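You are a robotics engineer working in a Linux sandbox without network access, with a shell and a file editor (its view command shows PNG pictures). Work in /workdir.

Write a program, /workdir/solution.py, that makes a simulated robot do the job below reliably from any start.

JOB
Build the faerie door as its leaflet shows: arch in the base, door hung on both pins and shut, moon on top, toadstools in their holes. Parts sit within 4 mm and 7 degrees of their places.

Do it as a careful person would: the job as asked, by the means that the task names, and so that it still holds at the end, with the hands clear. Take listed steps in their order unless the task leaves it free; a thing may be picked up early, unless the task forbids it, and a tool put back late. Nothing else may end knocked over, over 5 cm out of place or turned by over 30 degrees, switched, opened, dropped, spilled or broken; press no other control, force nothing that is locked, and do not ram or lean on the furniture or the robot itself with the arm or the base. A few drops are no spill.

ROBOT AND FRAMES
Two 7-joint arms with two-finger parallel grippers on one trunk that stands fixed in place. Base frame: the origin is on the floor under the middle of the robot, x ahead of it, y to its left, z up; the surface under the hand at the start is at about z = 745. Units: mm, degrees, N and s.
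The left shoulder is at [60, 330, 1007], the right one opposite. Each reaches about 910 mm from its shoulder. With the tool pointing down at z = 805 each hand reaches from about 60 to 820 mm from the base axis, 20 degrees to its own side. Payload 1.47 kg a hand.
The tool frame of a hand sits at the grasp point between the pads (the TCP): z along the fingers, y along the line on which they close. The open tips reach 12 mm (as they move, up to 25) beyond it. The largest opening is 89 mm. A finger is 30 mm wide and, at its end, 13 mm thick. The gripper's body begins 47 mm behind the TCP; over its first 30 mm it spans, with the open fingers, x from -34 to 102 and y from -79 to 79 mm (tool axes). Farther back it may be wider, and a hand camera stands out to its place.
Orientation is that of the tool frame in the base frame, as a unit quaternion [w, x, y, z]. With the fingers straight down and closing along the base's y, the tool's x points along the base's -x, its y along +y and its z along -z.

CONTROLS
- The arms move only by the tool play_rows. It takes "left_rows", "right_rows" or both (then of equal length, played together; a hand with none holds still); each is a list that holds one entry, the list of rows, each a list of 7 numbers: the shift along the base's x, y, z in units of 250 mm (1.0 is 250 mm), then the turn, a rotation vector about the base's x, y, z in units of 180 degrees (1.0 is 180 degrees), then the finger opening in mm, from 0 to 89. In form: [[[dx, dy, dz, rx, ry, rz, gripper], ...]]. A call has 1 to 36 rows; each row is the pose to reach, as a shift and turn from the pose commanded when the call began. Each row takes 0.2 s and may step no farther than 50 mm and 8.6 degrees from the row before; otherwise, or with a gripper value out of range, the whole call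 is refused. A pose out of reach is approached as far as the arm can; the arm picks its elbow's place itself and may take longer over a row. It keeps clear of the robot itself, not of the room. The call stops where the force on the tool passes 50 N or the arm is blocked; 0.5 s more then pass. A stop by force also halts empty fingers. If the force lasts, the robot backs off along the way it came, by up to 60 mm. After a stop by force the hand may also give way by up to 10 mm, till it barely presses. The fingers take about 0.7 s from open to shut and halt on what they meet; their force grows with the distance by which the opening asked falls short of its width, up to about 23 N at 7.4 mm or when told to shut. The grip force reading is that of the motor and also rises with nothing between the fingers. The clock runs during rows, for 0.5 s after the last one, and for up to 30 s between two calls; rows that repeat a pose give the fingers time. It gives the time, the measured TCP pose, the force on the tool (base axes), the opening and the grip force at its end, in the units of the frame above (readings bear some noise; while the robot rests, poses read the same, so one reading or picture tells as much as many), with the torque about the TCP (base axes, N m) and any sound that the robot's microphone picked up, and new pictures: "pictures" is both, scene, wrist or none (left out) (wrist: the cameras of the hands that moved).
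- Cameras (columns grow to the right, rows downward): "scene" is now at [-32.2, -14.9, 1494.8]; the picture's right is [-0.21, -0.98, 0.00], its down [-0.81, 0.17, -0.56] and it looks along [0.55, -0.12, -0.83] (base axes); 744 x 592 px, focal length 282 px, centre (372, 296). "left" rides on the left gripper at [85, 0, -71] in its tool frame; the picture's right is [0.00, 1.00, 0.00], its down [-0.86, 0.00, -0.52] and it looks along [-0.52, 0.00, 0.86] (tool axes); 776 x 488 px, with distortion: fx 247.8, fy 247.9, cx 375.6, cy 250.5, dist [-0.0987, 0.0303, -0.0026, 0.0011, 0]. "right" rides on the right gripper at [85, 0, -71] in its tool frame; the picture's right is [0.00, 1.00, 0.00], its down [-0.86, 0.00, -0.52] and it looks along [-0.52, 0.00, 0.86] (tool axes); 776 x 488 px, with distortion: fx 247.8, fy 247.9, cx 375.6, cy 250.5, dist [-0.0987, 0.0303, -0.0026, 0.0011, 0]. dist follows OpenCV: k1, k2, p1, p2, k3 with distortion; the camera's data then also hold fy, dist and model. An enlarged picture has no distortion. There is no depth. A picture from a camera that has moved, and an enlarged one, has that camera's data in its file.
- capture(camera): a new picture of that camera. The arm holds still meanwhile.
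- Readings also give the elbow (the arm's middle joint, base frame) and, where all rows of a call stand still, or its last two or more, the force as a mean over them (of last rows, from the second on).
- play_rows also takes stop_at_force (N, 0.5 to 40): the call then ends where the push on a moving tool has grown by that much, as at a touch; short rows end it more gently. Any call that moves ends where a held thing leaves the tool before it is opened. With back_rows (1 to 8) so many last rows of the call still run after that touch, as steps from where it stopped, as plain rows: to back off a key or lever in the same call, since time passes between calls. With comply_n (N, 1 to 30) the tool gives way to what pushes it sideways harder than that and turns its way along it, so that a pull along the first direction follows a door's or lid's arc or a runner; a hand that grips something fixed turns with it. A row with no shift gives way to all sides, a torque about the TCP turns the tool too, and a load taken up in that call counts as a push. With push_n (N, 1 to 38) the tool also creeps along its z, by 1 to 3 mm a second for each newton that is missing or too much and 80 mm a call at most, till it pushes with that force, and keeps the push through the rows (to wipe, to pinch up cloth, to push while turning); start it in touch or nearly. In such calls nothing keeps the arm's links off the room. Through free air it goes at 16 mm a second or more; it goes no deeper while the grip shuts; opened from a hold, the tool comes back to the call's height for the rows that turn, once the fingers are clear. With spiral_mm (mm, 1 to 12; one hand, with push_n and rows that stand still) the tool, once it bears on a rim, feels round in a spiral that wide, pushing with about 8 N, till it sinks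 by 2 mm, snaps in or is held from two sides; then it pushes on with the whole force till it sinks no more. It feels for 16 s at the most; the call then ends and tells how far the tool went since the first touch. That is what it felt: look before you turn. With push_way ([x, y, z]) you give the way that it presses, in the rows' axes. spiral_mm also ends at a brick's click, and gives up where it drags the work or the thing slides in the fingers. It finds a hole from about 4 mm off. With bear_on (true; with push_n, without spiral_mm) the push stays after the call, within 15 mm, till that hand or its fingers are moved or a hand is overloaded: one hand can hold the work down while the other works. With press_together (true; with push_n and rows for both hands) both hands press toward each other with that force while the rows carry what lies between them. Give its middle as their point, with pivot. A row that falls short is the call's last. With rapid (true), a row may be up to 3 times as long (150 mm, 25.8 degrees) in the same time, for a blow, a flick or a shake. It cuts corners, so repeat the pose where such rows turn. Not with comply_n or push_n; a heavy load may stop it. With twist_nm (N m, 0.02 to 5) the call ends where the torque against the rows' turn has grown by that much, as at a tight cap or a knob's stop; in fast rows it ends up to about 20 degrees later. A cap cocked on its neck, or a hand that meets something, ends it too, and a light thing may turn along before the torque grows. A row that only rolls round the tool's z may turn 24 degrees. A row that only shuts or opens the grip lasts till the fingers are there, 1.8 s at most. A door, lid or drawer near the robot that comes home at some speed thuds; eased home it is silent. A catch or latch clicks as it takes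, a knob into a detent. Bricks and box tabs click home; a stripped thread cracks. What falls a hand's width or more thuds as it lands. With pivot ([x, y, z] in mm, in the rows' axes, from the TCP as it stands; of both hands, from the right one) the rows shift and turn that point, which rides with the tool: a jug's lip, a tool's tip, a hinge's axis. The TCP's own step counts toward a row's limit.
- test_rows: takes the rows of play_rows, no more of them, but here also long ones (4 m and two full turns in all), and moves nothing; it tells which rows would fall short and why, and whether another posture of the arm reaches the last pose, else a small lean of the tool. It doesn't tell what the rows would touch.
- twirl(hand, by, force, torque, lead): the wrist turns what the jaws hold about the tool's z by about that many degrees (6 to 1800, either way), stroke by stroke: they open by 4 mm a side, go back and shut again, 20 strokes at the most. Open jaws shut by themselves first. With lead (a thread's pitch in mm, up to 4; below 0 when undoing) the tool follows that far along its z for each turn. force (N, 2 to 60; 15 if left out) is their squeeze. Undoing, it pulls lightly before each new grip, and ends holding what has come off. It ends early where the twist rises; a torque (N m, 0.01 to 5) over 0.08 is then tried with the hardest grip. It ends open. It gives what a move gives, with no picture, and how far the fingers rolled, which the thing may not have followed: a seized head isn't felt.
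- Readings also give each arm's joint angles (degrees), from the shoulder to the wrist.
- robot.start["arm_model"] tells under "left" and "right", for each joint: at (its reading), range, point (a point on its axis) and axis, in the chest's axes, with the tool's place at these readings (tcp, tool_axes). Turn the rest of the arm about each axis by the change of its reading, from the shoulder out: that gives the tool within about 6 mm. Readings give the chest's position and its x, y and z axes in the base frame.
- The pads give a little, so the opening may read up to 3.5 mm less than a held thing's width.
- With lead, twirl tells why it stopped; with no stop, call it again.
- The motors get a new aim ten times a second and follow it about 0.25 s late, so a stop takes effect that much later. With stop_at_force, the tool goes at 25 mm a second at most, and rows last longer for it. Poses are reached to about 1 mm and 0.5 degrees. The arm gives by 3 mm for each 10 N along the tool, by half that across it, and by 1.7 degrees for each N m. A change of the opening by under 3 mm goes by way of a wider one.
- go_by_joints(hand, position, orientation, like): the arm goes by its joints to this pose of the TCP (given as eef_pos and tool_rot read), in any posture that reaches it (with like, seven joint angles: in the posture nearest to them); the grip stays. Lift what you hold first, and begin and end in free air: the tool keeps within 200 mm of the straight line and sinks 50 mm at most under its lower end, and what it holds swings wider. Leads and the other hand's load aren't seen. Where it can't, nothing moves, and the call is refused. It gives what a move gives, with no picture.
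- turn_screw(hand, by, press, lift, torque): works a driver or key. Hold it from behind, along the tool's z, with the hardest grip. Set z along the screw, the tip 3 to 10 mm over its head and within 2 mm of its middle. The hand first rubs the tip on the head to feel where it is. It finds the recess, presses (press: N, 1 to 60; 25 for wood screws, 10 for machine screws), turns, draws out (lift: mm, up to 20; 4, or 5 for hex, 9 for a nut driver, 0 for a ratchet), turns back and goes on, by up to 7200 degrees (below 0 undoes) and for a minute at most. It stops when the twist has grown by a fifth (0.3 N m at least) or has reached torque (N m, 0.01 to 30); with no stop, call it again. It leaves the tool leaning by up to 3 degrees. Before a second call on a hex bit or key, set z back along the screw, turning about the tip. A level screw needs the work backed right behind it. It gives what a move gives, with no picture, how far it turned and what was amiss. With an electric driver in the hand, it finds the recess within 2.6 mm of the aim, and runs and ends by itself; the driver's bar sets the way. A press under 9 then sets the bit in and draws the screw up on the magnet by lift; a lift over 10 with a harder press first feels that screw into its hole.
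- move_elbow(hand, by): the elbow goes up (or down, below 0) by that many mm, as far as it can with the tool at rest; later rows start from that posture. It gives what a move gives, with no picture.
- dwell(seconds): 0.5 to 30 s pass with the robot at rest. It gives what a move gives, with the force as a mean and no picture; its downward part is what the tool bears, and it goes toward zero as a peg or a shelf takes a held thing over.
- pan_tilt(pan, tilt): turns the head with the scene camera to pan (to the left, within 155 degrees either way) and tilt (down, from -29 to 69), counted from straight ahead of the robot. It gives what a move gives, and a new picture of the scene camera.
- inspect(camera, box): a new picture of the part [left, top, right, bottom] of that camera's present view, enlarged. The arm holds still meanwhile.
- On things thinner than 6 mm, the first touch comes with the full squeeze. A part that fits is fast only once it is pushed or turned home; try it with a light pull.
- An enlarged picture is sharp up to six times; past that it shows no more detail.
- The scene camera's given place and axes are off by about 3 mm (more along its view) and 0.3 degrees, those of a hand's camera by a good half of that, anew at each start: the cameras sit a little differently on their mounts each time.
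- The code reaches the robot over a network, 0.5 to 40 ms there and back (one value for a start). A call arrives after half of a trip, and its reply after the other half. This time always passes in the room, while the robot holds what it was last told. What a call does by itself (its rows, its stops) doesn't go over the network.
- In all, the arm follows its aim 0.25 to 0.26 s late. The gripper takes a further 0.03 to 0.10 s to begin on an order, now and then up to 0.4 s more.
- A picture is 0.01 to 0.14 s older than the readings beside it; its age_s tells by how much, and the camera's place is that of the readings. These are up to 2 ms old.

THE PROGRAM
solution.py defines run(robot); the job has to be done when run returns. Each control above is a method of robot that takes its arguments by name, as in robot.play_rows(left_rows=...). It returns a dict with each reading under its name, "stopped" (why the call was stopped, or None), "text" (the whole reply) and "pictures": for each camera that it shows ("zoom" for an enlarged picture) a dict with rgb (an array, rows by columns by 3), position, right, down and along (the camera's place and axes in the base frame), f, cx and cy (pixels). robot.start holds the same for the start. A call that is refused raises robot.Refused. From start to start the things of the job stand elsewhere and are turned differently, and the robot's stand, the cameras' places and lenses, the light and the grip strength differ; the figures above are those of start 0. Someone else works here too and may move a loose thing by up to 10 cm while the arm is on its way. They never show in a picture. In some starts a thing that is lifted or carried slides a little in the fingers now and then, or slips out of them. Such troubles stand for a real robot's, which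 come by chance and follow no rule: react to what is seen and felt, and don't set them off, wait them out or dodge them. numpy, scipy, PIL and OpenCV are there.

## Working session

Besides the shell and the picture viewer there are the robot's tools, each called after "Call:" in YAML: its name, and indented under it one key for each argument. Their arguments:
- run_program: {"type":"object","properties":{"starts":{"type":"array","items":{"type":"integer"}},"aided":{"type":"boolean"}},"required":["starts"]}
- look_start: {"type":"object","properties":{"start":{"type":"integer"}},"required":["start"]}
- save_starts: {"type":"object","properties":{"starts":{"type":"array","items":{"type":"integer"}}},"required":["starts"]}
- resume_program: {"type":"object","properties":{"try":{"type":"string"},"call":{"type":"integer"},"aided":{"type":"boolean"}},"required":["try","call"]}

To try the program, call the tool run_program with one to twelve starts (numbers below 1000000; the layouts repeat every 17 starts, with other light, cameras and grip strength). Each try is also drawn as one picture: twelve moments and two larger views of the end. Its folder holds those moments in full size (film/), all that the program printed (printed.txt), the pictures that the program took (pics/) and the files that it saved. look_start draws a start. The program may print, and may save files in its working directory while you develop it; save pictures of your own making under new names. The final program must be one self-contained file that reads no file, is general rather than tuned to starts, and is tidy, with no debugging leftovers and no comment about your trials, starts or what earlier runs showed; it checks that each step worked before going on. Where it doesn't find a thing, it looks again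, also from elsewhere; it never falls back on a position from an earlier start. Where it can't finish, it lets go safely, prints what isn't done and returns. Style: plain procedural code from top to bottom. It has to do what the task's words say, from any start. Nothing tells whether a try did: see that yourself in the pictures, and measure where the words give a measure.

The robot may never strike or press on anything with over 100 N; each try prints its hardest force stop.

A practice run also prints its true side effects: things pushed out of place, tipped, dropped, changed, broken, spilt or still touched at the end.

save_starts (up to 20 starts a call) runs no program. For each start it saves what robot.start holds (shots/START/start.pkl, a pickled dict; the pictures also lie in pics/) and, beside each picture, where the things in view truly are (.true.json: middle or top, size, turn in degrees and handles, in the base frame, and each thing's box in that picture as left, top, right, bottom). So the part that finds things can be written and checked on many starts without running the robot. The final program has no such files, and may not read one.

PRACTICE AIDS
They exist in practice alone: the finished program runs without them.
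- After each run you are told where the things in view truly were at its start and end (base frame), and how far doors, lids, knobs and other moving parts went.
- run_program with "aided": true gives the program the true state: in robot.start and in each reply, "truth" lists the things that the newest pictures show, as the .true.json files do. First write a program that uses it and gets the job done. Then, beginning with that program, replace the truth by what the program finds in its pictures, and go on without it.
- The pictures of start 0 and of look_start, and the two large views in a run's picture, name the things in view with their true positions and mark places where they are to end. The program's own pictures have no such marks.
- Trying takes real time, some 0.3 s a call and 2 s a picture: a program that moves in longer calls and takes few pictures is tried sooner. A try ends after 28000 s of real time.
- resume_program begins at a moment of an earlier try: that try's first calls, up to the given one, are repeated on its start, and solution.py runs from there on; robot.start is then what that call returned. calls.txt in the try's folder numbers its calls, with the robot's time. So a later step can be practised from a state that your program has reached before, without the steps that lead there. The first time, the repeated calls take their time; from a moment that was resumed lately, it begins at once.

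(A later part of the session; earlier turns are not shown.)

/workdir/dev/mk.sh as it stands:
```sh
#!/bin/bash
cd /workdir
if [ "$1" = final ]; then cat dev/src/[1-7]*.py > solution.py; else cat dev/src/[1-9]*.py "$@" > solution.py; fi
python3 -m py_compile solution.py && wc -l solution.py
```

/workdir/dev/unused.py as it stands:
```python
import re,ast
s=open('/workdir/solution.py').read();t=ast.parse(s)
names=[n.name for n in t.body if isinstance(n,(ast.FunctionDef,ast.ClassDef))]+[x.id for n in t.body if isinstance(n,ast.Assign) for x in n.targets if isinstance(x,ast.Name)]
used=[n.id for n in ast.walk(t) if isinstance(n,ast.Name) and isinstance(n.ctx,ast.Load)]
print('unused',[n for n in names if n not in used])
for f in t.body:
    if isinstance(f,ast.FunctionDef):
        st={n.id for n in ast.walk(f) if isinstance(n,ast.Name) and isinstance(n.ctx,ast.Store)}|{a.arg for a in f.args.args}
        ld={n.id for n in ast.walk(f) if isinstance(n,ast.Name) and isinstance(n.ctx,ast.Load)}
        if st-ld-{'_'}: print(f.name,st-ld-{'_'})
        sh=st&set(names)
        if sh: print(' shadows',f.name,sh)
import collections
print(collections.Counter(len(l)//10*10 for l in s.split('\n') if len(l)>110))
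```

```bash
cd /workdir; cat dev/src/60_planning.py
```

```text
# ---------------------------------------------------------------- choosing grasps and places

# Ways to hold each part: the middle between the pads, the closing axis, the width, how far the tips best reach
# past the middle, how far the hand may lean about that axis from over the part's top, and a cost.
GRIPS = dict(arch=[((0, 0, 139), Y, 16, 24, 40, 0), ((45, 0, 65), X, 22, 9, 180, 10),
                   ((-45, 0, 62), X, 22, 9, 180, 15)],
             door=[((0, 0, 98), Y, 6, 18, 40, 0), ((0, 0, 47), X, 74, 6, 180, 10)],
             moon=[((0, 0, 7), Y, 14, 4, 120, 0), ((0, 0, 22), Y, 11, 10, 180, 6), ((0, 0, 30), X, 40, 18, 180, 6)],
             red=[((0, 0, 62.7), X, 48, 16, 180, 0), ((0, 0, 34), X, 14, 8, 180, 15)],
             purple=[((0, 0, 48), X, 36, 16, 180, 0), ((0, 0, 22), X, 10.4, 7, 180, 15)])
# The turns from upright at which each part lies still, or sinks onto its side when let go.
LYING = dict(arch=[-90 * X, 86 * X], door=[-90 * X, 90 * X], moon=[-92 * X, 92 * X, 66 * Y, -66 * Y],
             red=[74 * X, 90 * X], purple=[74 * X, 90 * X])


@lru_cache(maxsize=None)
def grasps(name):
    """All tool poses in a part's frame that put enough of the pads on it."""
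    found, skin = [], SHAPES[name]['skin']
    for grip, (middle, axis, width, best_depth, most_lean, cost) in enumerate(GRIPS[name]):
        side, tip = (skin[:, :3] - middle) @ axis, fingertip(width)
        touch = (abs(abs(side) - width / 2) < 0.8) & (np.sign(side) * (skin[:, 3:6] @ axis) > 0.8)
        leans, depths, variants = range(-most_lean, most_lean + 1, 10), range(best_depth, -7, -2), []
        for lean, depth, aside in product(leans, depths, (0, -5, 5, -9, 9, -13, 13)):
            R = turn(axis, lean) @ np.array([np.cross(axis, -Z), axis, -Z]).T
            T = pose(middle + R @ (aside, 0, depth - tip), R)
            x, _, z = apply(inverse(T), skin[touch, :3]).T
            covered = ((abs(x) < 15) & (z < tip - 0.7) & (z > tip - 37)).sum()
            variants.append((T, covered, lean, 0.3 * (best_depth - depth + abs(aside))))
        most = max(covered for _, covered, _, _ in variants)
        for (T, covered, lean, penalty), spin in product(variants, (0, 180)):
            T = T @ pose(R=turn(Z, spin))
            hinges_unseen = name in ('arch', 'door') and T[0, 0] > 0.5
            if covered > (0.08 if name == 'door' and grip else 0.25) * most:
                found.append(dict(T=T, width=width, kind=(grip, lean, spin),
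                                  cost=cost + penalty + 30 * (1 - covered / most) + 12 * hinges_unseen))
    return sorted(found, key=lambda grasp: grasp['cost'])


def hung(degrees):
    """The door on its pins and opened so far, in the arch's frame."""
    return pose(HINGE_ON_ARCH, turn(Z, -degrees)) @ pose(-HINGE_ON_DOOR)


def berth(host, seat, depth, aside=(0, 0, 0), cost=0):
    """A part's seat in a host's frame. It is lowered by depth, after coming in from aside."""
    return dict(host=host, seat=seat, depth=depth, aside=np.array(aside, float), cost=cost)


def homes(name):
    """Where the leaflet has each part."""
    if name == 'arch':
        return [berth('base', pose((0, 32, 13.7)), 14.3)]
    if name == 'door':
        return [berth('arch', hung(a), 15.5, (0, -20, 0), 0.1 * abs(a - 70)) for a in range(50, 111, 10)]
    if name == 'moon':
        return [berth('arch', pose((0, 0, 153), turn(Z, spin)), 8.5) for spin in (0, 180)]
    hole = (68, -26, 13) if name == 'red' else (-73.9, -28, 13)
    return [berth('base', pose(hole, turn(Z, spin)), 15) for spin in range(0, 360, 20)]


def surroundings(name):
    """Points on all the things but this one."""
    return np.vstack([apply(WORLD[n], SHAPES[n]['points']) for n in things_beside(name)])


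def openness(name, spots):
    """How far each of some level spots is from the other things that rise over it; tall things count as nearer."""
    taken = surroundings(name) - spots[0, 2] * Z
    taken = taken[taken[:, 2] > 3]
    return (np.linalg.norm(spots[:, None, :2] - taken[:, :2], axis=2) - 0.3 * taken[:, 2]).min(axis=1)


def on_board(name, lean):
    """The roomiest spots on the board for a part that leans so, best with its top towards the robot.

    A part that can roll is also best kept far from the table's front edge.
    """
    R, spots = turn(lean), np.array(list(product(range(-170, 171, 34), range(-100, 101, 25), (9,))))
    middle, lowest = R @ SHAPES[name]['middle'], (SHAPES[name]['corners'] @ R.T)[:, 2].min()
    clear = openness(name, apply(WORLD['board'], spots)) + 0.3 * spots[:, 1] * ('round' in SHAPES[name])
    return [berth('board', pose(spots[i], turn(Z, spin)) @ pose((-middle[0], -middle[1], -lowest), R), 0,
                  cost=0.15 * (clear.max() - clear[i]) + 6 * (1 + (turn(Z, spin) @ R)[1, 2]))
            for i in np.argsort(-clear)[:10] for spin in range(0, 360, 30)]


def stands(name):
    """Where a part can stand upright, to be taken anew."""
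    if name == 'moon':
        return on_board(name, 0 * X)
    spot = dict(arch=(-130, 70, 9), door=(-130, -40, 9), red=(100, -95.2, 9), purple=(170, -95.2, 9))[name]
    spins = range(0, 360, 20 if 'round' in SHAPES[name] else 180)
    return [berth('board', pose(spot, turn(Z, spin)), 12) for spin in spins]


def beds(name, T):
    """Where a part can lie: a list of places for each way of lying, the least turn from T first."""
    leans = sorted(LYING[name], key=lambda lean: angle(turn(lean)[2], T[2, :3]))
    return [on_board(name, lean) for lean in leans]


def raised(goal, height, aside=0):
    """A part's pose at a height over the mouth of its seat."""
    return WORLD[goal['host']] @ shifted(goal['seat'], Z * (goal['depth'] + height) + aside * goal['aside'])


def freed(name, T):
    """Where a part is lifted to first: up, and the door also out from over the pins."""
    near_pins = (name == 'door' and 'arch' in WORLD
                 and np.linalg.norm(apply(T, HINGE_ON_DOOR) - apply(WORLD['arch'], HINGE_ON_ARCH)) < 25)
    return shifted(T, 25 * Z - (20 * WORLD['arch'][:3, 1] if near_pins else 0))


def clear_of(name, grasp):
    """The tool's pose in the part's frame when drawn back till the fingers are clear of it."""
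    x, _, z = apply(inverse(grasp), SHAPES[name]['points']).T
    return grasp @ pose((0, 0, z[abs(x) < 25].min() - 45))


def opened(width):
    return min(89, width + 14)


def can_pass(hand, poses, opening, **options):
    """Whether the arm can pass through all the poses with room to spare."""
    q = None
    for T in poses:
        q = posture(hand, T, q)
        if q is None or room(hand, T, q, opening, **options) < 0:
            return False
    return True


def fits_hand(name, grasp):
    """Whether nothing but the pads would touch the part."""
    points, width = apply(inverse(grasp['T']), SHAPES[name]['points']), grasp['width']
    return all(least_gap(hand_shape(round(opening)), pose((0, 0, -back)), points) > least
               for opening, back, least in ((width + 2, 0, 0.5), (opened(width), 0, 2), (opened(width), 20, 2)))


def can_take(hand, name, T, grasp, ignore=(), extra=0):
    at, clear, options = T @ grasp['T'], T @ clear_of(name, grasp['T']), dict(ignore=(name, *ignore), extra=extra)
    return (can_pass(hand, [at, between(at, clear, 0.4), clear], opened(grasp['width']), **options)
            and can_pass(hand, [at, shifted(at, 25 * Z), freed(name, T) @ grasp['T']], grasp['width'], **options))


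def can_put(hand, name, grasp, goal, ignore=(), extra=0):
    seat, options = raised(goal, -goal['depth']), dict(load=(name, inverse(grasp['T'])), extra=extra)
    coming = [raised(goal, height, aside) @ grasp['T'] for height, aside in ((5, 0), (11, 0), (11, 1), (22, 1))]
    return (can_take(hand, name, seat, grasp, ignore, extra)
            and can_pass(hand, [seat @ grasp['T']], grasp['width'], ignore=(name, goal['host'], *ignore), **options)
            and can_pass(hand, coming, grasp['width'], ignore=(name, *ignore), **options))


def lean_cost(tools):
    lean = np.degrees(np.arccos(np.clip(-tools[..., 2, 2], -1, 1)))
    return np.where(lean < 82, 0.3 * lean + 0.006 * lean ** 2, np.inf)


def stretch(hand, tools):
    """A cost for wrists very near the shoulder or far from it, above all where the arm would be nearly straight."""
    way, axis = tools[..., :3, 3] - shoulder(hand), tools[..., :3, 2]
    distance = np.hypot((way * axis).sum(axis=-1) - 247, np.linalg.norm(np.cross(way, axis), axis=-1) - 76)
    cost = 0.04 * abs(distance - np.clip(distance, 280, 480)) + 0.3 * np.maximum(distance - 590, 0)
    return np.where(distance > 660, np.inf, cost)


def lowest_tip(T, width):
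    tips = [(x, y * (width / 2 + 6), fingertip(width) - z)
            for x, z in ((-16, 2.5), (-13.5, 0), (13.5, 0), (16, 2.5)) for y in (-1, 1)]
    return apply(T, tips)[:, 2].min()


def same_poses(name):
    """The poses in which a part would look just as it does."""
    T = WORLD[name]
    if 'round' not in SHAPES[name]:
        return [T]
    level = unit(np.cross(Z, T[:3, 2]))
    T = pose(T[:3, 3], np.array([level, np.cross(T[:3, 2], level), T[:3, 2]]).T) if angle(T[:3, 2], Z) > 1 else T
    return [T @ pose(R=turn(Z, spin)) for spin in range(0, 180, 15)]


def candidate_moves(name, goals, tried):
    """The (hand, part's pose, grasp) choices that keep the tips off the ground, and each one's cost for each goal."""
    floor, seats = corners(name)[:, 2].min(), np.array([raised(goal, -goal['depth']) for goal in goals])
    mouth = seats[0, 2, 3] + goals[0]['depth'] if seats[0, 2, 2] > 0.9 else WORLD['board'][2, 3] + 9
    choices, costs = [], []
    for T in same_poses(name):
        kinds = []
        for grasp in grasps(name):
            at, there, width = T @ grasp['T'], seats @ grasp['T'], grasp['width']
            if (at[2, 2] > -0.3 or there[0, 2, 2] > -0.1 or kinds.count(grasp['kind']) > 1
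                    or lowest_tip(at, width) < floor + 0.8 or lowest_tip(there[0], width) < mouth + 1.5):
                continue
            kinds.append(grasp['kind'])
            turning = np.degrees(np.arccos(np.clip((there[:, :3, :3] * at[:3, :3]).sum(axis=(1, 2)) / 2 - 0.5, -1, 1)))
            cost = grasp['cost'] + lean_cost(at) + lean_cost(there) + 0.02 * turning + [goal['cost'] for goal in goals]
            for hand in HANDS:
                choices.append((hand, T, grasp))
                costs.append(cost + stretch(hand, at) + stretch(hand, there) + 2 * parked(hand)
                             + (0, 8, np.inf)[tried.count((name, hand, grasp['kind']))])
    return choices, np.reshape(costs, (-1, len(goals)))


def can_carry(hand, name, T, grasp, goal):
    """Whether there is a clear path for a part from T to over a goal."""
    start, end = freed(name, T) @ grasp['T'], raised(goal, 22, 1) @ grasp['T']
    q0, q1, lying = posture(hand, start), posture(hand, end), WORLD.pop(name)
    load = name, inverse(grasp['T'])
    path = q0 is not None and q1 is not None and route(hand, start, q0, end, q1, grasp['width'], load)
    WORLD[name] = lying
    return bool(path)


def plan_move(name, goals, tried, most=500, **options):
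    """The easiest hand and grasp that take a part from where it is to one of the goals, or None."""
    choices, costs = candidate_moves(name, goals, tried)
    takes, puts, routes = {}, {}, 0
    for row, column in zip(*np.unravel_index(np.argsort(costs, axis=None), costs.shape)):
        (hand, T, grasp), goal = choices[row], goals[column]
        ending = hand, id(grasp), column
        if costs[row, column] > most or len(takes) + len(puts) > 2000 or routes > 12:
            break
        if row not in takes and puts.get(ending, True):
            takes[row] = fits_hand(name, grasp) and can_take(hand, name, T, grasp, **options)
        if takes.get(row) and ending not in puts:
            puts[ending] = can_put(hand, name, grasp, goal, **options)
        if takes.get(row) and puts[ending]:
            routes += 1
            if can_carry(hand, name, T, grasp, goal):
                WORLD[name] = T
                takes[row] = way_to(hand, T @ clear_of(name, grasp['T']), opened(grasp['width']))
                if takes[row]:
                    return hand, grasp, goal
    return None


def first_plan(name, ways, tried):
    """The plan for the first of the (goals, options) ways that has one, or None."""
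    return next(filter(None, (plan_move(name, goals, tried, **options) for goals, options in ways)), None)


def ways_home(name):
    return [(homes(name), options) for options in (dict(extra=6, most=30), dict(extra=2, most=45), {})]


def ways_to_stand(name):
    return [] if standing(name) else [(stands(name), options) for options in (dict(extra=6, most=70), {})]


def ways_to_lie(name):
    return [(goals, options) for options in (dict(extra=3), {}, dict(ignore=('clutter',)))
            for goals in beds(name, WORLD[name])]


def slides(name, foot):
    """The level shifts that take a loose part freely to a more open place, and not towards the table's edge.

    Gives each with what it gains.
    """
    points, board, found = apply(WORLD[name], SHAPES[name]['points']) + 4 * Z, WORLD['board'][:3, 3], []

    def gap(shift):
        return min(least_gap(SHAPES[n], WORLD[n], points + shift, 1) for n in things_beside(name))

    least = gap(0) - 3
    for bearing in range(0, 360, 15):
        shifts = np.outer(range(0, 81, 10), turn(Z, bearing) @ X)
        worth = openness(name, foot + shifts) - 0.2 * np.linalg.norm(foot + shifts - board, axis=1)
        free = np.cumprod([gap(s) > least and s[0] > min(-1, board[0] - 110 - foot[0]) for s in shifts])
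        best = np.argmax(np.where(free, worth, -np.inf)[2:]) + 2
        if free[best] and worth[best] > worth[0]:
            found.append((shifts[best], worth[best] - worth[0]))
    return found


def shoves(name):
    """Ways to slide a loose part with the closed fingers: the hand, the tool's pose behind the part, and the shift."""
    points, others, fingers, options = apply(WORLD[name], SHAPES[name]['points']), surroundings(name), hand_shape(0), []
    foot = np.r_[apply(WORLD[name], SHAPES[name]['middle'])[:2], points[:, 2].min()]
    leans = [0 * X] + [lean * turn(Z, bearing) @ X for lean in (20, 40, 55) for bearing in range(0, 360, 45)]
    for (shift, gain), lean, spin in product(slides(name, foot), leans, range(0, 360, 90)):
        heading = turn(Z, np.degrees(np.arctan2(shift[1], shift[0])))
        T = pose(foot, turn(lean) @ heading @ turn(Z, spin) @ DOWN) @ pose((0, 0, -fingertip(0)))
        cost, rise = lean_cost(T) + 6 * (spin % 180 == 0) - gain, foot[2] - lowest_tip(T, 0)
        options += [(cost + abs(aside) + 0.4 * height, shifted(T, heading @ (0, aside, rise + height)), shift)
                    for aside, height in product((0, -12, 12), (2.5, 12, 22, 31))]
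    for _, behind, shift in sorted(options, key=lambda option: option[0]):
        gap = least_gap(fingers, behind, points, 5)
        if gap > -1.5:
            continue
        while gap < 4.5:
            behind = shifted(behind, -max(5 - gap, 2) * unit(shift))
            gap = least_gap(fingers, behind, points, 5)
        if least_gap(fingers, behind, others, 1) < 1:
            continue
        sweep = line(behind, shifted(behind, shift + 5 * unit(shift)), 12)
        coming, going = ([T @ pose((0, 0, -back)) for back in (0, 30, 60)] for T in (behind, sweep[-1]))
        for hand in sorted(HANDS, key=lambda hand: stretch(hand, behind)):
            if can_pass(hand, coming, 0) and can_pass(hand, sweep + going, 0, ignore=(name,)):
                yield hand, behind, shift


def standing(name):
    """Whether a part is in its rack; the moon has none, and stands on the board."""
    if name != 'moon':
        return any(sits(name, WORLD[name], goal) for goal in stands(name))
    T = inverse(WORLD['board']) @ WORLD[name]
    return T[2, 2] > 0.99 and abs(T[2, 3] - 9) < 3


def neighbours(name):
    """The parts still to come that lie loose near a part or near its place, nearest first."""
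    spots = np.array([apply(WORLD[name], SHAPES[name]['middle']), raised(homes(name)[0], 0)[:3, 3]])
    later = [n for n in PARTS[PARTS.index(name) + 1:] if n in WORLD and not at_home(n)]
    distance = {n: np.linalg.norm((spots - apply(WORLD[n], SHAPES[n]['middle']))[:, :2], axis=1).min() for n in later}
    return sorted((n for n in later if distance[n] < 150), key=distance.get)


def hinders(other, name, tried):
    """Whether there would be a way to move a part if another one were not there."""
    place = WORLD.pop(other)
    plan = first_plan(name, ways_home(name)[-1:] + ways_to_stand(name)[-1:], tried)
    WORLD[other] = place
    return bool(plan)


def sits(name, T, goal):
    """Whether a part at T is in a goal's seat; beside it, the part would stand higher."""
    seat = raised(goal, -goal['depth'])
    x, y, z = (inverse(seat) @ T)[:3, 3]
    turned = angle(T[:3, 2], seat[:3, 2]) if 'round' in SHAPES[name] else apart(T, seat)[1]
    return np.hypot(x, y) < 5 and -4 < z < 2.8 and turned < 6.5


def on_pins(T):
    """Whether the door at T would be down on both pins."""
    rings = np.outer((22, 72), Z)
    misses = apply(T, HINGE_ON_DOOR + rings) - apply(WORLD['arch'], HINGE_ON_ARCH + rings)
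    return np.linalg.norm(misses, axis=1).max() < 3.8


def door_angle():
    """How far the door stands open."""
    door = inverse(WORLD['arch']) @ WORLD['door']
    return -np.degrees(np.arctan2(door[1, 0], door[0, 0]))


def at_home(name):
    if name not in WORLD or homes(name)[0]['host'] not in WORLD:
        return False
    return on_pins(WORLD[name]) if name == 'door' else any(sits(name, WORLD[name], goal) for goal in homes(name))
```

```bash
cd /workdir; cat dev/src/70_job.py
```

```text
# ---------------------------------------------------------------- handling parts

# The arch would rock along with a spiral, so its pins are felt for by taps at these offsets.
PROBES = [1.8 * turn(Z, bearing) @ X for bearing in (0, 180, 60, 240, 120, 300)]


def set_grip(hand, opening):
    play(hand, [tool(hand)] * 6, opening)


def take(hand, name, grasp):
    """Checks from just over the part that it is still there, then grips and lifts it."""
    clear = clear_of(name, grasp['T'])
    if not travel(hand, WORLD[name] @ clear, opened(grasp['width'])):
        raise Setback(f'there is no clear path to the {name}')
    T, sure = measure(name, WORLD[name], [photograph(hand, corners(name))], (4, 2, 1), (2, 2, 0.1, 0.1, 0.1, 1))
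    if sure < 0.25 or np.linalg.norm(corners(name, T) - corners(name), axis=1).max() > 4:
        raise Setback(f'the {name} is not where it was')
    WORLD[name] = T
    settle(hand, T @ clear @ pose((0, 0, 10)))
    if feel(hand, T @ grasp['T'], 4, 4):
        play(hand, [tool(hand) @ pose((0, 0, -1))])
    elif apart(tool(hand), T @ grasp['T'])[0] > 0.8:
        settle(hand, T @ grasp['T'], stop_at_force=4)
    if apart(tool(hand), T @ grasp['T'])[0] < 4:
        set_grip(hand, 0)
    if abs(STATE[hand + '_grip_width'] - grasp['width'] + 1) > 4:
        set_grip(hand, opened(grasp['width']))
        follow(hand, line(tool(hand), T @ clear, 8))
        raise Setback(f'the fingers did not close on the {name}')
    offset = (inverse(tool(hand)) @ WORLD.pop(name) @ grasp['T'])[:3, 3]
    HELD[hand] = name, shifted(inverse(grasp['T']), offset * (1, 0, 1))
    up = shifted(tool(hand), 25 * Z)
    follow(hand, line(tool(hand), up, 4) + line(up, shifted(tool(hand), (freed(name, T) - T)[:3, 3]), 6))


def side_views(hand, host, points):
    """Pictures from the head and the idle hand, each set right by the host in it."""
    around = np.vstack([points, corners(host).clip(points.min(axis=0) - 110, points.max(axis=0) + 110)])
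    shots = [photograph(camera, around, 10) for camera in ('scene', other_hand(hand))]
    return [shot for shot in shots if align(shot, host, (5, 2.5, 1.5), 0.5)[1] > 0.25]


def measure_hold(hand, host):
    """Sees how the part sits in the fingers now; it may have slid or turned between the pads. Gives by how much."""
    name, hold = HELD[hand]
    frame, shape, before = tool(hand), SHAPES[name], tool(hand) @ hold
    shots = [photograph(hand, corners(name, before), 15)] + side_views(hand, host, corners(name, before))
    doubt = (6, 0.7, 6, 3 if 'round' in shape else 0.7, 5, 0.7)
    Rs = np.array([turn(frame[:3, 1], spin) for spin in RANDOM.normal(0, 12, 200)])
    ps = frame[:3, 3] + Rs @ (before - frame)[:3, 3] + RANDOM.normal(0, 7, (200, 2)) @ frame[:3, [0, 2]].T
    guesses = climb(shape, Rs @ before[:3, :3], ps, shots, in_the_way(name), frame[:3, [0, 2]].T, frame[:3, [1]].T)
    found = [measure(name, guess, shots, (5, 2.5, 1.2, 1), doubt, frame[:3, :3])
             for guess in [before] + [T for T, _ in guesses]]
    T, sure = max(found, key=lambda candidate: candidate[1] - 0.004 * min(sum(apart(candidate[0], before)), 15))
    askew = measure(name, T, shots)  # it may sit askew or have flipped over, if that suits the pictures clearly better
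    if sure < 0.3:
        askew = best_of(askew, search(name, shots, apply(frame, list(product(range(-40, 41, 5), repeat=3)))))
    T, sure = askew if askew[1] > sure + 0.12 else (T, sure)
    if sure < 0.2:
        raise Setback(f'the {name} is not to be seen in the fingers')
    if 'round' in shape:  # a turn about its own axis makes no difference
        T = min((T @ pose(R=turn(Z, spin)) for spin in range(0, 360, 2)), key=lambda same: apart(same, before)[1])
    HELD[hand] = name, inverse(frame) @ T
    return np.linalg.norm(corners(name, frame @ HELD[hand][1]) - corners(name, before), axis=1).max()


def host_in_place(hand, host):
    """A look from the carrying hand at what its part goes into. Gives whether that is still there."""
    if host != 'board':
        return measure_host(host, [photograph(hand, corners(host), 8)])
    around = apply(tool(hand) @ HELD[hand][1], list(product((-130, 130), (-130, 130), (0,))))
    measure_host(host, [photograph(hand, around, 8)])
    return True


def carrying(hand, T):
    """The tool's pose that puts the held part at T."""
    return T @ inverse(HELD[hand][1])


def grasp_now(hand):
    return dict(T=inverse(HELD[hand][1]), width=STATE[hand + '_grip_width'])


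def check_hold(hand, goal, host):
    """Like measure_hold, but gives up where the part has slid so far that the hand could not bring it to its goal."""
    name, slid, felt = HELD[hand][0], measure_hold(hand, host), ('arch',) * (goal['host'] == 'arch')
    if slid > 8 and not can_put(hand, name, grasp_now(hand), goal, ignore=('clutter', *felt), extra=-2):
        raise Setback(f'the {name} has slid too far in the fingers')
    return slid


def bring(hand, goal):
    """Carries the held part to over its goal, with a look at it before setting off and after each touch on the way."""
    for _ in range(5):
        if apart(tool(hand), carrying(hand, raised(goal, 22, 1)))[0] < 15:
            return
        check_hold(hand, goal, 'board')
        if not travel(hand, carrying(hand, raised(goal, 22, 1))):
            break
    raise Setback(f'there is no clear path for the {HELD[hand][0]}')


def line_up(hand, goal):
    """Brings the part just over its seat, looking again after each large correction."""
    for _ in range(3):
        if check_hold(hand, goal, goal['host']) < 3:
            break
        settle(hand, carrying(hand, raised(goal, 14, 1)), stop_at_force=5)
    if goal['aside'].any():
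        feel(hand, carrying(hand, raised(goal, 11, 1)), 4, 5)
        feel(hand, carrying(hand, raised(goal, 11)), 4, 5)
        measure_hold(hand, goal['host'])
    settle(hand, carrying(hand, raised(goal, 4)), stop_at_force=5)


def lower(hand, goal, grope):
    """Lowers the part by touch; with grope, it feels round for the seat from the rim. Gives whether it went in."""
    name, host, depth = HELD[hand][0], goal['host'], goal['depth']
    seat = carrying(hand, raised(goal, -depth))
    below = shifted(seat, -2.5 * Z)

    def height():
        return tool(hand)[2, 3] - seat[2, 3]

    feel(hand, below, 1.5, 3)
    if not depth:
        return True
    rough, grope = height() > 1.5, grope and abs(height() - depth) < 3
    if grope and host != 'arch':
        play(hand, [tool(hand)] * 2, push_n=5, spiral_mm=3, push_way=[0, 0, -1])
    for aside in PROBES if grope and host == 'arch' else ():
        if height() > depth - 3:
            up, over = shifted(tool(hand), 4 * Z), shifted(seat, aside + (height() + 4) * Z)
            play(hand, [up, up, over, over] + line(over, shifted(below, aside), 1.5), stop_at_force=3)
    if 1.5 < height() <= depth - 3:
        feel(hand, shifted(tool(hand), -(height() + 2.5) * Z), 1, 8)
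    if rough:
        host_in_place(hand, host)
    measure_hold(hand, host)
    T = tool(hand) @ HELD[hand][1]
    return on_pins(T) if goal['aside'].any() else sits(name, T, goal)


def lift_out(hand, goal):
    up = shifted(tool(hand), Z * max(carrying(hand, raised(goal, 10))[2, 3] - tool(hand)[2, 3], 3))
    follow(hand, line(tool(hand), up, 3) + line(up, carrying(hand, raised(goal, 14, 1)), 4, 2))


def let_go(hand):
    name, hold = HELD.pop(hand)
    WORLD[name] = tool(hand) @ hold
    set_grip(hand, opened(STATE[hand + '_grip_width']))
    follow(hand, line(tool(hand), WORLD[name] @ clear_of(name, inverse(hold)), 8))


def put(hand, goal):
    """Carries the held part to a goal and seats it there."""
    name, host = HELD[hand][0], goal['host']
    for attempt in range(5):
        bring(hand, goal)
        if not host_in_place(hand, host):
            if not locate(host) or (host in PARTS and not at_home(host)):
                raise Setback(f'the {host} is not in its place')
            continue
        line_up(hand, goal)
        if lower(hand, goal, attempt > 0):
            return let_go(hand)
        lift_out(hand, goal)
    raise Setback(f'the {name} does not go in')


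def resting_place(hand):
    """Where the hand can take its part to set it down: standing, lying, or at worst just as it is held. Or None."""
    name, grasp, T = HELD[hand][0], grasp_now(hand), tool(hand) @ HELD[hand][1]
    goals = sum(beds(name, T), stands(name))
    goals.sort(key=lambda goal: lean_cost(raised(goal, 0) @ grasp['T']) + goal['cost'])
    roomy = (goal for goal in goals + on_board(name, turn_vector(T[:3, :3])) if can_put(hand, name, grasp, goal))
    return next((goal for goal in islice(roomy, 8) if way_to(hand, carrying(hand, raised(goal, 22, 1)), 0)), None)


def put_down(hand):
    """Frees the hand safely: the part goes back to a stand or onto the board, or else straight down."""
    try:
        goal = resting_place(hand)
        if not goal:
            go_up(hand)
            swing(hand, over_table(hand, tool(hand)[:3, :3]))
            goal = resting_place(hand)
        if goal:
            put(hand, goal)
    finally:
        if hand in HELD:
            height = corners(HELD[hand][0], tool(hand) @ HELD[hand][1])[:, 2].min() - WORLD['table'][2, 3]
            feel(hand, shifted(tool(hand), -height * Z), 3, 4)
            let_go(hand)


def shove(name):
    """Slides a part that cannot be gripped where it lies to a more open place."""
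    for hand, behind, shift in () if standing(name) else shoves(name):
        if travel(hand, behind @ pose((0, 0, -60)), 0):
            settle(hand, behind @ pose((0, 0, -50)))
            if not feel(hand, behind, 4, 4):
                feel(hand, shifted(behind, shift + 5 * unit(shift)), 4, 5)
                WORLD[name] = shifted(WORLD[name], (tool(hand) - behind)[:3, 3] - 5 * unit(shift))
            off = shifted(tool(hand), -3 * unit(shift))
            return follow(hand, [off] + line(off, off @ pose((0, 0, -60)), 10))
    raise Setback(f'there is no way to move the {name}')


def door_pushes():
    """Ways to push the door with the closed fingers, all the way or else half of it.

    Gives the hand, the door's angles on the way, and the tool's pose on the door.
    """
    start, fingers = max(door_angle(), 0), hand_shape(0)['corners']
    whole = np.r_[np.arange(start + 12, 12, -4), np.arange(12, -3.1, -1.5)]
    for angles, spins in product((whole, whole[whole > start / 2]), ((90, -90), (0, 180))):
        for away, along, spin in product((10, 25, 0, 40), (0, 20, -20, 35, -35), spins):
            R = turn(X, away) @ turn(Y, along) @ turn(Z, spin) @ DOWN
            tips = fingers[fingers[:, 2] > 10] @ R.T
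            contact = pose((5 - tips[:, 0].mean(), -2.9 - tips[:, 1].max(), 88 - tips[:, 2].min()), R)
            path = [WORLD['arch'] @ hung(a) @ contact for a in angles]
            coming, going = ([shifted(T, height * Z) for height in (45, 22, 0)] for T in (path[0], path[-1]))
            for hand in hands_near(WORLD['door'][:3, 3]):
                if can_pass(hand, coming, 0) and can_pass(hand, path[::2] + going[::-1], 0, ignore=('door',)):
                    yield hand, angles, contact


def shut_door():
    """Eases the door shut. That also brings back the arch, which the open door's weight may have tipped."""
    for hand, angles, contact in door_pushes():
        arches = [WORLD['arch'] if a > 12 else upright(WORLD['arch']) for a in angles]
        sweep = [arch @ hung(a) @ contact for arch, a in zip(arches, angles)]
        if travel(hand, shifted(sweep[0], 45 * Z), 0):
            if not feel(hand, sweep[0], 5, 5):
                play(hand, sweep, stop_at_force=4)
                note('arch', arches[-1])
                WORLD['door'] = arches[-1] @ hung(max(angles[-1], 0))
            off = shifted(tool(hand), -10 * (tool(hand) @ inverse(contact))[:3, 1])
            return follow(hand, line(tool(hand), off, 4) + line(off, shifted(off, 45 * Z), 10))
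    raise Setback('no hand can reach the front of the door')


def straighten():
    """The arch can tip in its sockets. Closing the fingers round where its bow should be sets it upright again."""
    arch = raised(homes('arch')[0], -homes('arch')[0]['depth'])
    for lean, spin, hand in product((0, -20, 20, -40, 40), (0, 180), hands_near(arch[:3, 3])):
        at = arch @ pose((0, 0, 94), turn(Y, lean)) @ pose((0, 0, 69), turn(Z, spin) @ DOWN)
        clear = at @ pose((0, 0, -70))
        if can_pass(hand, line(clear, at), 72) and travel(hand, clear, 72):
            if not feel(hand, at, 5, 4):
                for opening in (50, 42, 34, 26, 18, 50):
                    set_grip(hand, opening)
                note('arch', arch)
            return follow(hand, line(tool(hand), clear, 8))
    raise Setback('no hand can reach the top of the arch')


# ---------------------------------------------------------------- the job

def tipped():
    return angle(WORLD['arch'][:3, 2], Z) > 1.5


def done(name, ajar=2.5):
    """Whether a part is in its place; the door has to be open by less than ajar, on an upright arch."""
    if not at_home(name):
        return False
    if name == 'door':
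        return not tipped() and -4 < door_angle() < ajar
    return name != 'arch' or at_home('door') or not tipped()


def host_ready(name):
    """Whether what a part goes onto is in place. With the door off it, the arch also has to be upright."""
    if name == 'door' and name in WORLD and standing(name):
        return done('arch')
    return name not in ('door', 'moon') or at_home('arch')


def next_move(name, tried):
    """Home if that can be done; else to where the part is easier to take, or a neighbour out of its way.

    Gives the part to move, and the hand, grasp and goal for it; or None.
    """
    both_ends = np.vstack([corners(name), corners(name, raised(homes(name)[0], 0))])
    if least_gap(SHAPES['tray'], WORLD['tray'], both_ends, 100) < 70:
        find_tray()
    plan = first_plan(name, ways_home(name) + ways_to_stand(name), tried)
    if plan:
        return name, *plan
    moved, movers = [mover for mover, _, _ in tried], [name] * (not standing(name)) + neighbours(name)
    for mover in sorted(movers, key=lambda n: moved.count(n) + 1.5 * (n != name and not hinders(n, name, tried))):
        if mover != name and not locate(mover):
            continue
        plan = first_plan(mover, ways_to_stand(mover) * (mover != name) + ways_to_lie(mover), tried)
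        if plan:
            return mover, *plan
    plan = plan_move(name, homes(name), tried, ignore=('clutter',))
    return plan and (name, *plan)


def move_part(name, tried):
    move = next_move(name, tried)
    if move is None:
        return shove(name)
    mover, hand, grasp, goal = move
    tried.append((mover, hand, grasp['kind']))
    take(hand, mover, grasp)
    put(hand, goal)


def recover():
    for hand in HANDS:
        try:
            if hand in HELD:
                put_down(hand)
            go_up(hand)
            if tool(hand)[2, 3] < WORLD['table'][2, 3] + 200:
                park(hand)
        except Setback as setback:
            print(setback)


def fit_part(name):
    """Does one step of the leaflet, and looks at the result. Gives whether it is done."""
    host, tried, pushes = homes(name)[0]['host'], [], 0
    for _ in range(14):
        try:
            if (not host_ready(name) and not fit_part(host)) or not locate(name):
                break
            if done(name, 1.3 if pushes < 2 else 2.5):
                return True
            if name not in ('arch', 'door') or not at_home('door'):
                move_part(name, tried)
            elif tipped() and door_angle() < 15:
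                straighten()
            else:
                pushes += 1
                shut_door()
        except Setback as setback:
            print(f'{name}: {setback}')
            recover()
    return False


def prepare():
    """Parks the arms, finds everything and calibrates the cameras."""
    for hand in sorted(HANDS, key=lambda hand: apart(tool(hand), PARKED[hand])[0]):
        park(hand)
    find_furniture()
    WORLD['unknown'] = WORLD['table']
    calibrate()
    WORLD.update({name: raised(stands(name)[0], -12) for name in ('arch', 'door')})
    WORLD['tray'] = pose(WORLD['board'][:3, 3] - 450 * Y, turn(Z, -90))  # as near as it can stand, till it is measured
    survey()


def unfinished():
    """A look at the whole from all cameras, with the hands clear. Gives the parts that are not as the leaflet shows."""
    for hand in HANDS:
        park(hand)
    shots = [photograph(camera, np.vstack([corners('base'), corners('moon')]), 10) for camera in ('scene', *HANDS)]
    shots = [shot for shot in shots if align(shot, 'base', (5, 2.5, 1.5), 0.5)[1] > 0.25]
    doubtful = []
    for name in PARTS:
        T, sure = measure(name, WORLD[name], shots, (4, 2, 1.5), (3,) * 6)
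        if sure > 0.4:
            note(name, T)
        if sure <= 0.4 or not done(name):
            doubtful.append(name)
    return doubtful


def touch_up():
    """Sets right what has shifted meanwhile, till a look at the whole shows nothing amiss. Gives what is not done."""
    for _ in range(3):
        doubtful = unfinished()
        left = [name for name in doubtful if not fit_part(name)]
        if left or not doubtful:
            break
    return left


def persist(step):
    """Does a step; after a setback it starts it afresh, twice at the most."""
    for _ in range(2):
        try:
            return step()
        except Setback as setback:
            print(setback)
            recover()
    return step()


def run(robot):
    STATE.update(robot.start, robot=robot)
    GRIP.update(left=89.0, right=89.0)
    MOUNT.update({hand: inverse(tool(hand)) @ camera_pose(robot.start['pictures'][hand]) for hand in HANDS})
    MOUNT['scene'] = pose()
    WORLD.update(table=pose((480, -40, 745)), wall=pose(), bounds=pose())
    left = list(PARTS)
    try:
        persist(prepare)
        while left and fit_part(left[0]):
            left.pop(0)
        if not left:
            left = persist(touch_up)
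        for hand in HANDS:
            park(hand)
    except Setback as setback:
        print(setback)
        recover()
    print('Not done: ' + ', '.join(left) if left else 'The faerie door is built.')
```

```bash
cd /workdir; cat dev/src/40_arms.py
```

```text
# ---------------------------------------------------------------- arms

HANDS = ('left', 'right')
DOWN = np.diag([-1.0, 1, -1])
# An idle hand waits here, out of the way and with its camera on the work.
PARKED = dict(left=pose((390, 400, 1170), turn(Z, -75) @ DOWN @ turn(Y, -38)),
              right=pose((370, -330, 1170), turn(Z, 55) @ DOWN @ turn(Y, -36)))
FREE_AIR = 340  # the height over the table from which a swing, which may sink on its way, meets nothing
LOWEST_JOINTS = np.array([-170, -110, -1, 42, -165, 14, -167])
HIGHEST_JOINTS = np.array([170, 110, 1, 163, 165, 160, 167])
# How near a hand may come to each thing.
MARGINS = dict(table=0.7, board=0.7, base=1, arch=1, door=2, moon=3, red=3, purple=3, leaflet=6, tray=7,
               clutter=0, wall=0, bounds=0, unknown=0)

STATE = {}  # the robot, and its newest readings
GRIP = {}   # the opening last asked of each hand
HELD = {}   # for a hand that holds a part: its name, and its pose in the tool frame
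WORLD = {}  # the pose of each thing and zone


class Setback(Exception):
    """A step did not go as planned."""


def command(control, **arguments):
    try:
        reply = getattr(STATE['robot'], control)(**arguments)
    except STATE['robot'].Refused as refusal:
        raise Setback(f'{control} was refused: {refusal}')
    STATE.update(reply)
    return reply


def tool(hand):
    w, x, y, z = STATE[hand + '_tool_rot']
    return pose(STATE[hand + '_eef_pos'], Rotation.from_quat([x, y, z, w]).as_matrix())


def joints(hand):
    return np.array(STATE[hand + '_joint angles'], float)


def other_hand(hand):
    return HANDS[hand == 'left']


def forward(hand, q):
    """The tool's pose, and a point on and the direction of each joint's axis."""
    model = STATE['arm_model'][hand]
    R, p = np.array(STATE['chest axes'], float).T, np.array(STATE['chest position'], float)
    points, axes = [], []
    for point, axis, change in zip(np.array(model['point']), np.array(model['axis']), q - model['at']):
        points.append(R @ point + p)
        axes.append(R @ axis)
        R = R @ turn(axis, change)
        p = points[-1] - R @ point
    return pose(R @ model['tcp'] + p, R @ np.array(model['tool_axes']).T), np.array(points), np.array(axes)


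def shoulder(hand):
    return STATE['chest position'] + np.array(STATE['arm_model'][hand]['point'][0]) @ STATE['chest axes']


def solve(hand, T, q):
    """Joint angles near q that bring the tool to T with the elbow upright, or None."""
    free = np.array([1, 1, 0, 1, 1, 1, 1])
    q = q * free + (q[2], 0, 0, 0, 0, 0, 0)
    for _ in range(20):
        now, points, axes = forward(hand, q)
        error = np.r_[(T[:3, 3] - now[:3, 3]) / 300, cv2.Rodrigues(T[:3, :3] @ now[:3, :3].T)[0].ravel()]
        if np.linalg.norm(error) < 0.003:
            return q
        J = np.r_[np.cross(axes, now[:3, 3] - points).T / 300, axes.T] * free
        step = J.T @ np.linalg.solve(J @ J.T + 0.002 * np.eye(6), error)
        q = q + np.degrees(step) * min(1, 0.5 / abs(step).max())
    return None


def posture(hand, T, near=None):
    """Like solve, but within the joints' ranges, or at least no farther out of them than near."""
    if near is None:
        _, points, axes = forward(hand, np.zeros(7))
        x, y, _ = apply(T, (0, 0, -250)) - points[0]
        near = np.array([np.degrees(np.arctan2(y, x)) * axes[0, 2], 0, 0, 105, 0, 75, 0])
        now, _, axes = forward(hand, near)
        twist = now[:3, :3].T @ T[:3, :3]
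        spin = np.degrees(np.arctan2(twist[1, 0] - twist[0, 1], twist[0, 0] + twist[1, 1])) * (axes[6] @ now[:3, 2])
        q = solve(hand, T, near + (0, 0, 0, 0, 0, 0, spin))
        q = q if q is None else (q + 180) % 360 - 180
    else:
        q = solve(hand, T, near)
    lowest, highest = np.minimum(LOWEST_JOINTS, near - 1), np.maximum(HIGHEST_JOINTS, near + 1)
    return q if q is not None and (q > lowest).all() and (q < highest).all() else None


def arm_balls(hand, q):
    """Centres and radii of balls that cover the forearm and wrist (eight), the foot and upper arm (three), the hand."""
    T, points, _ = forward(hand, q)
    forearm = [points[3] + share * (points[5] - points[3]) for share in np.linspace(0, 1, 6)]
    upper = [points[1] - 130 * Z, points[1], (points[1] + points[3]) / 2]
    wrist, gripper = apply(T, [(0, 0, -265), (0, 0, -200)]), apply(T, [(0, 0, -90), (75, 0, -90), (0, 0, -10)])
    radii = np.array([80, 75, 70, 65, 65, 65, 60, 55, 65, 80, 75, 95, 45, 65])
    return np.array([*forearm, *wrist, *upper, *gripper]), radii


@lru_cache(maxsize=None)
def parked_balls(hand):
    return arm_balls(hand, posture(hand, PARKED[hand]))


def arms_gap(balls, radii, theirs, their_radii):
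    """The room between two arms. The robot lets no wrist come close to the other shoulder."""
    gap = np.linalg.norm(balls[:, None] - theirs, axis=2) - radii[:, None] - their_radii
    gap[4:8, 8:11] -= 40
    return gap.min()


def room(hand, T, q, opening, load=None, ignore=(), extra=0):
    """How many mm the arm, the hand and its load have to spare, up to 25. Loose parts get an extra margin."""
    fingers, (balls, radii) = hand_shape(round(opening)), arm_balls(hand, q)
    spare = arms_gap(balls, radii, *parked_balls(other_hand(hand)))
    own = apply(T, fingers['points'])
    carried = apply(T @ load[1], SHAPES[load[0]]['points']) if load else np.zeros((0, 3))
    for name, place in WORLD.items():
        shape = SHAPES[name]
        if name in ignore or spare < 0:
            continue
        gap = min(least_gap(shape, place, carried), (gaps(shape, apply(inverse(place), balls[:8])) - radii[:8]).min())
        if shape['radius'] < 100:
            gap = min(gap, least_gap(fingers, T, apply(place, shape['points'])))
        else:
            gap = min(gap, least_gap(shape, place, own))
        spare = min(spare, gap - MARGINS[name] - extra * (name in ('moon', 'red', 'purple')))
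    return min(spare, 25.0)


def line(A, B, step=25.0, degrees=7.0):
    distance, turned = apart(A, B)
    count = int(max(distance / step, turned / degrees)) + 1
    return [between(A, B, (i + 1) / count) for i in range(count)]


def walk(trip, poses, q, wanted):
    """Tries out poses for a (hand, opening, load) trip.

    Gives the last one as a stop, with its posture and room to spare; or None where there is less room than wanted.
    """
    hand, opening, load = trip
    for T in poses:
        before, q = q, posture(hand, T, q)
        if q is None or abs(q - before).max() > 30:
            return None
        spare = room(hand, T, q, opening, load)
        if spare < wanted(T):
            return None
    return dict(T=T, q=q, spare=spare)


def tops(trip, foot, enough):
    """A stop, and the stops that the hand can rise to from it."""
    found = [dict(foot, cost=0)]
    for inward in (0, 0.5):
        way, top = Z + inward * unit((shoulder(trip[0]) - foot['T'][:3, 3]) * (1, 1, 0)), foot
        for rise in (30, 65, 110, 160, 220, 290):
            poses = line(top['T'], shifted(foot['T'], rise * way))
            top = walk(trip, poses, top['q'], lambda T: min(foot['spare'] - 1.5, enough))
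            if top is None or top['T'][2, 3] > 1200:
                break
            found.append(dict(top, cost=rise * (1 + inward)))
    return found


def straight_path(trip, a, b):
    """The straight way between two stops, or None if it is too narrow."""
    def wanted(T):
        return min([16] + [stop['spare'] - 1.5 + 0.15 * np.linalg.norm((T - stop['T'])[:3, 3]) for stop in (a, b)])
    count = int(max(apart(a['T'], b['T'])[0] / 25, abs(b['q'] - a['q']).sum() / 7)) + 1
    qs = np.linspace(a['q'], b['q'], count + 1)[1:]
    points = np.linspace(a['T'][:3, 3], b['T'][:3, 3], count + 1)[1:]
    poses = [pose(p, forward(trip[0], q)[0][:3, :3]) for p, q in zip(points[:-1], qs)] + [b['T']]
    likely = all(walk(trip, [poses[i]], qs[i], wanted) for i in {count // 2, count // 4, 3 * count // 4})
    return poses if likely and walk(trip, poses, a['q'], wanted) else None


def path_over(trip, first, last, enough=6):
    """A low path with enough room to spare between two stops: up, across and down. None if there is none."""
    direct = min(first['spare'], last['spare']) > 6 and straight_path(trip, first, last)
    if direct:
        return direct
    pairs = product(tops(trip, first, enough), tops(trip, last, enough))
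    for a, b in sorted(pairs, key=lambda pair: sum(top['cost'] - 12 * min(top['spare'], 16) for top in pair)):
        poses = straight_path(trip, a, b)
        if poses:
            return line(first['T'], a['T'], 18) + [a['T']] + poses + [b['T']] + line(b['T'], last['T'], 14)
    return None


def path_around(trip, first, last):
    """A path round things that keeps the load low and away from the table's edges. None if there is none."""
    hand, opening, (name, hold) = trip

    def underside(T):
        points = apply(T @ hold, SHAPES[name]['corners']) - WORLD['board'][:3, 3]
        return np.r_[points[:, :2].mean(axis=0), points[:, 2].min()]

    starts, ends = tops(trip, first, 6), tops(trip, last, 6)
    stops = [dict(stop, turned=0) for stop in starts] + [dict(stop, turned=1) for stop in ends]
    for turned in (0, 0.5, 1):
        q = first['q'] + turned * (last['q'] - first['q'])
        T = forward(hand, q)[0]
        shifts = list(product(range(-150, 301, 50), range(-350, 351, 50), (42, 62, 105))) - underside(T)
        stops += [dict(T=shifted(T, shift), q=q, turned=turned) for shift in shifts]
    spots, turns = np.array([underside(stop['T']) for stop in stops]), np.array([stop['turned'] for stop in stops])
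    risks = (20 + spots[:, 2]) * (1 + (((spots[:, :2] - (60, 0)) / (170, 300)) ** 2).sum(axis=1))
    turning, goal = 0.5 * apart(first['T'], last['T'])[1], len(starts)

    def costs(i):
        return (np.linalg.norm(spots - spots[i], axis=1) + turning * abs(turns - turns[i])) * (risks + risks[i]) / 2

    rest = costs(goal)
    queue, paths = sorted((cost + rest[i], cost, i, -1) for i, cost in enumerate(costs(0)[:goal])), {}
    while queue and len(paths) < 400:
        _, cost, i, before = heappop(queue)
        stop = stops[i]
        if 'spare' not in stop:
            q = posture(hand, stop['T'], stop['q'])
            spare = -1 if q is None else room(hand, stop['T'], q, opening, (name, hold))
            stop.update(q=q, spare=spare if spare >= 16 else -1)
        if i in paths or stop['spare'] < 0:
            continue
        poses = line(first['T'], stop['T'], 18) if before < 0 else straight_path(trip, stops[before], stop)
        if poses:
            paths[i], onward = paths.get(before, []) + poses, cost + costs(i)
            if goal <= i < goal + len(ends):
                return paths[i] + line(stop['T'], last['T'], 14)
            for near in np.flatnonzero(np.linalg.norm(spots - spots[i], axis=1) < 90):
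                heappush(queue, (onward[near] + rest[near], onward[near], near, i))
    return None


def route(hand, start, q0, end, q1, opening, load=None, way=path_over, **options):
    first, last = (dict(T=T, q=q, spare=room(hand, T, q, opening, load)) for T, q in ((start, q0), (end, q1)))
    return way((hand, opening, load), first, last, **options)


def play(hand, poses, opening=None, **options):
    """Moves through the poses. Gives why it stopped early, or None."""
    GRIP[hand] = GRIP[hand] if opening is None else float(opening)
    for first in range(0, len(poses), 36):
        start = tool(hand)
        rows, last = [], start
        for T in poses[first:first + 36]:
            last = line(last, T, 48, 8.4)[0]
            rows.append([*((last[:3, 3] - start[:3, 3]) / 250).tolist(),
                         *(turn_vector(last[:3, :3] @ start[:3, :3].T) / 180).tolist(), GRIP[hand]])
        reply = command('play_rows', **{hand + '_rows': [rows]}, **options)
        empty = 'left the tool' in str(reply['stopped']) or reply[hand + '_grip_width'] < 2
        if hand in HELD and GRIP[hand] == 0 and empty:
            raise Setback(f'the {HELD.pop(hand)[0]} left the fingers')
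        if reply['stopped']:
            return reply['stopped']
    return None


def follow(hand, poses, opening=None):
    stopped = play(hand, poses + 3 * poses[-1:], opening)
    distance, turned = apart(tool(hand), poses[-1])
    if stopped or distance > 8 or turned > 4:
        raise Setback(f'the {hand} arm did not get there ({stopped})')


def settle(hand, T, **options):
    """A short straight move, corrected till the tool reads T as nearly as the joints allow."""
    for _ in range(3):
        stopped = play(hand, line(tool(hand), T, 4 if options else 12, 3), **options)
        distance, turned = apart(tool(hand), T)
        if stopped or (distance < 0.8 and turned < 0.5):
            return stopped
    return None


def feel(hand, T, step, force):
    """Goes straight to T in short steps, but no farther than a touch. Gives whether it touched."""
    return bool(play(hand, line(tool(hand), T, step, 2), stop_at_force=force))


def carry(hand, poses):
    """Follows a path by touch, as a load may slide in the fingers and meet something; then it backs off a little."""
    path = [tool(hand)] + poses
    if play(hand, poses, stop_at_force=3):
        passed = path[:max(1, np.argmin([sum(apart(tool(hand), T)) for T in path]))]
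        back = next((T for T in passed[::-1] if sum(apart(tool(hand), T)) > 15), path[0])
        follow(hand, line(tool(hand), back, 6, 3))
    else:
        follow(hand, poses[-1:])


def swing(hand, T):
    """Goes to T by the joints, with the elbow upright. For free air only."""
    x, y, z, w = Rotation.from_matrix(T[:3, :3]).as_quat().tolist()
    like = posture(hand, T)
    command('go_by_joints', hand=hand, position=T[:3, 3].tolist(), orientation=[w, x, y, z],
            like=(joints(hand) if like is None else like).tolist())


def parked(hand):
    return max(apart(tool(hand), PARKED[hand])) < 10


def over_table(hand, R):
    """A pose in free air from which the hand sets out for the work."""
    return pose((440, 110 if hand == 'left' else -110, WORLD['table'][2, 3] + FREE_AIR), R)


def way_to(hand, T, opening):
    """How the hand and its load get to T: the pose to swing out to if it is parked, and the path on; or None."""
    q1, load, start = posture(hand, T), HELD.get(hand), tool(hand)
    if q1 is None:
        return None
    if parked(hand):
        q0 = np.r_[posture(hand, over_table(hand, DOWN))[:6], q1[6]]
        start = forward(hand, q0)[0]
    else:
        q0 = solve(hand, start, joints(hand))
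    ends, width = (start, joints(hand) if q0 is None else q0, T, q1), STATE[hand + '_grip_width'] if load else opening
    rolls = load and 'round' in SHAPES[load[0]]  # it would roll far after a fall
    poses = ((rolls and route(hand, *ends, width, load, path_around)) or route(hand, *ends, width, load)
             or (load and route(hand, *ends, width, load, enough=0)))
    return poses and (start, poses)


def travel(hand, T, opening=89):
    """Takes the hand and its load to T, with the other arm out of the way. Gives whether there was a clear path."""
    way = way_to(hand, T, opening)
    if way:
        park(other_hand(hand))
        if parked(hand):
            swing(hand, way[0])
        if hand in HELD:
            carry(hand, way[1])
        else:
            follow(hand, way[1], opening)
        sag = forward(hand, posture(hand, T))[1][3, 2] - forward(hand, joints(hand))[1][3, 2]
        if sag > 35 and apart(tool(hand), T)[0] < 10:
            command('move_elbow', hand=hand, by=float(sag))
    return bool(way)


def go_up(hand):
    """Draws the hand back and takes it up into free air.

    It goes aside, best towards its shoulder, only where it would not reach or would meet the other arm.
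    """
    height, theirs = WORLD['table'][2, 3] + FREE_AIR, arm_balls(other_hand(hand), joints(other_hand(hand)))
    inward = unit((shoulder(hand) - tool(hand)[:3, 3]) * (1, 1, 0))
    asides = [0 * X] + [mm * turn(Z, bearing) @ inward for mm in (10, 20, 40) for bearing in (0, 45, -45, 90, -90)]

    def strain(step):
        q = solve(hand, step, joints(hand))
        if q is None:
            return np.linalg.norm(step[:3, 3] - shoulder(hand))
        return max(0, 40 - q[3], -arms_gap(*arm_balls(hand, q), *theirs))

    for first in (-30 * tool(hand)[:3, 2], 10 * (Z + inward), 30 * inward):  # a row out of reach ends the call
        if tool(hand)[2, 3] < height - 15:
            path = line(tool(hand), shifted(tool(hand), first), 8)
            while path[-1][2, 3] < height - 5:
                path.append(min((shifted(path[-1], 20 * Z + aside) for aside in asides), key=strain))
            play(hand, path)


def park(hand):
    if not parked(hand):
        go_up(hand)
        swing(hand, PARKED[hand])
```

```bash
cd /workdir; cp -r dev/src dev/src_bak_057; dev/mk.sh final; python3 dev/unused.py; awk 'length>120' solution.py; grep -n "open(\|pickle\|import os\|truth" solution.py; md5sum solution.py
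```

```text
2132 solution.py
unused ['run']
Counter({110: 90, 120: 4})
6196b035219a3f50be3fa4889f97bc3c  solution.py
```

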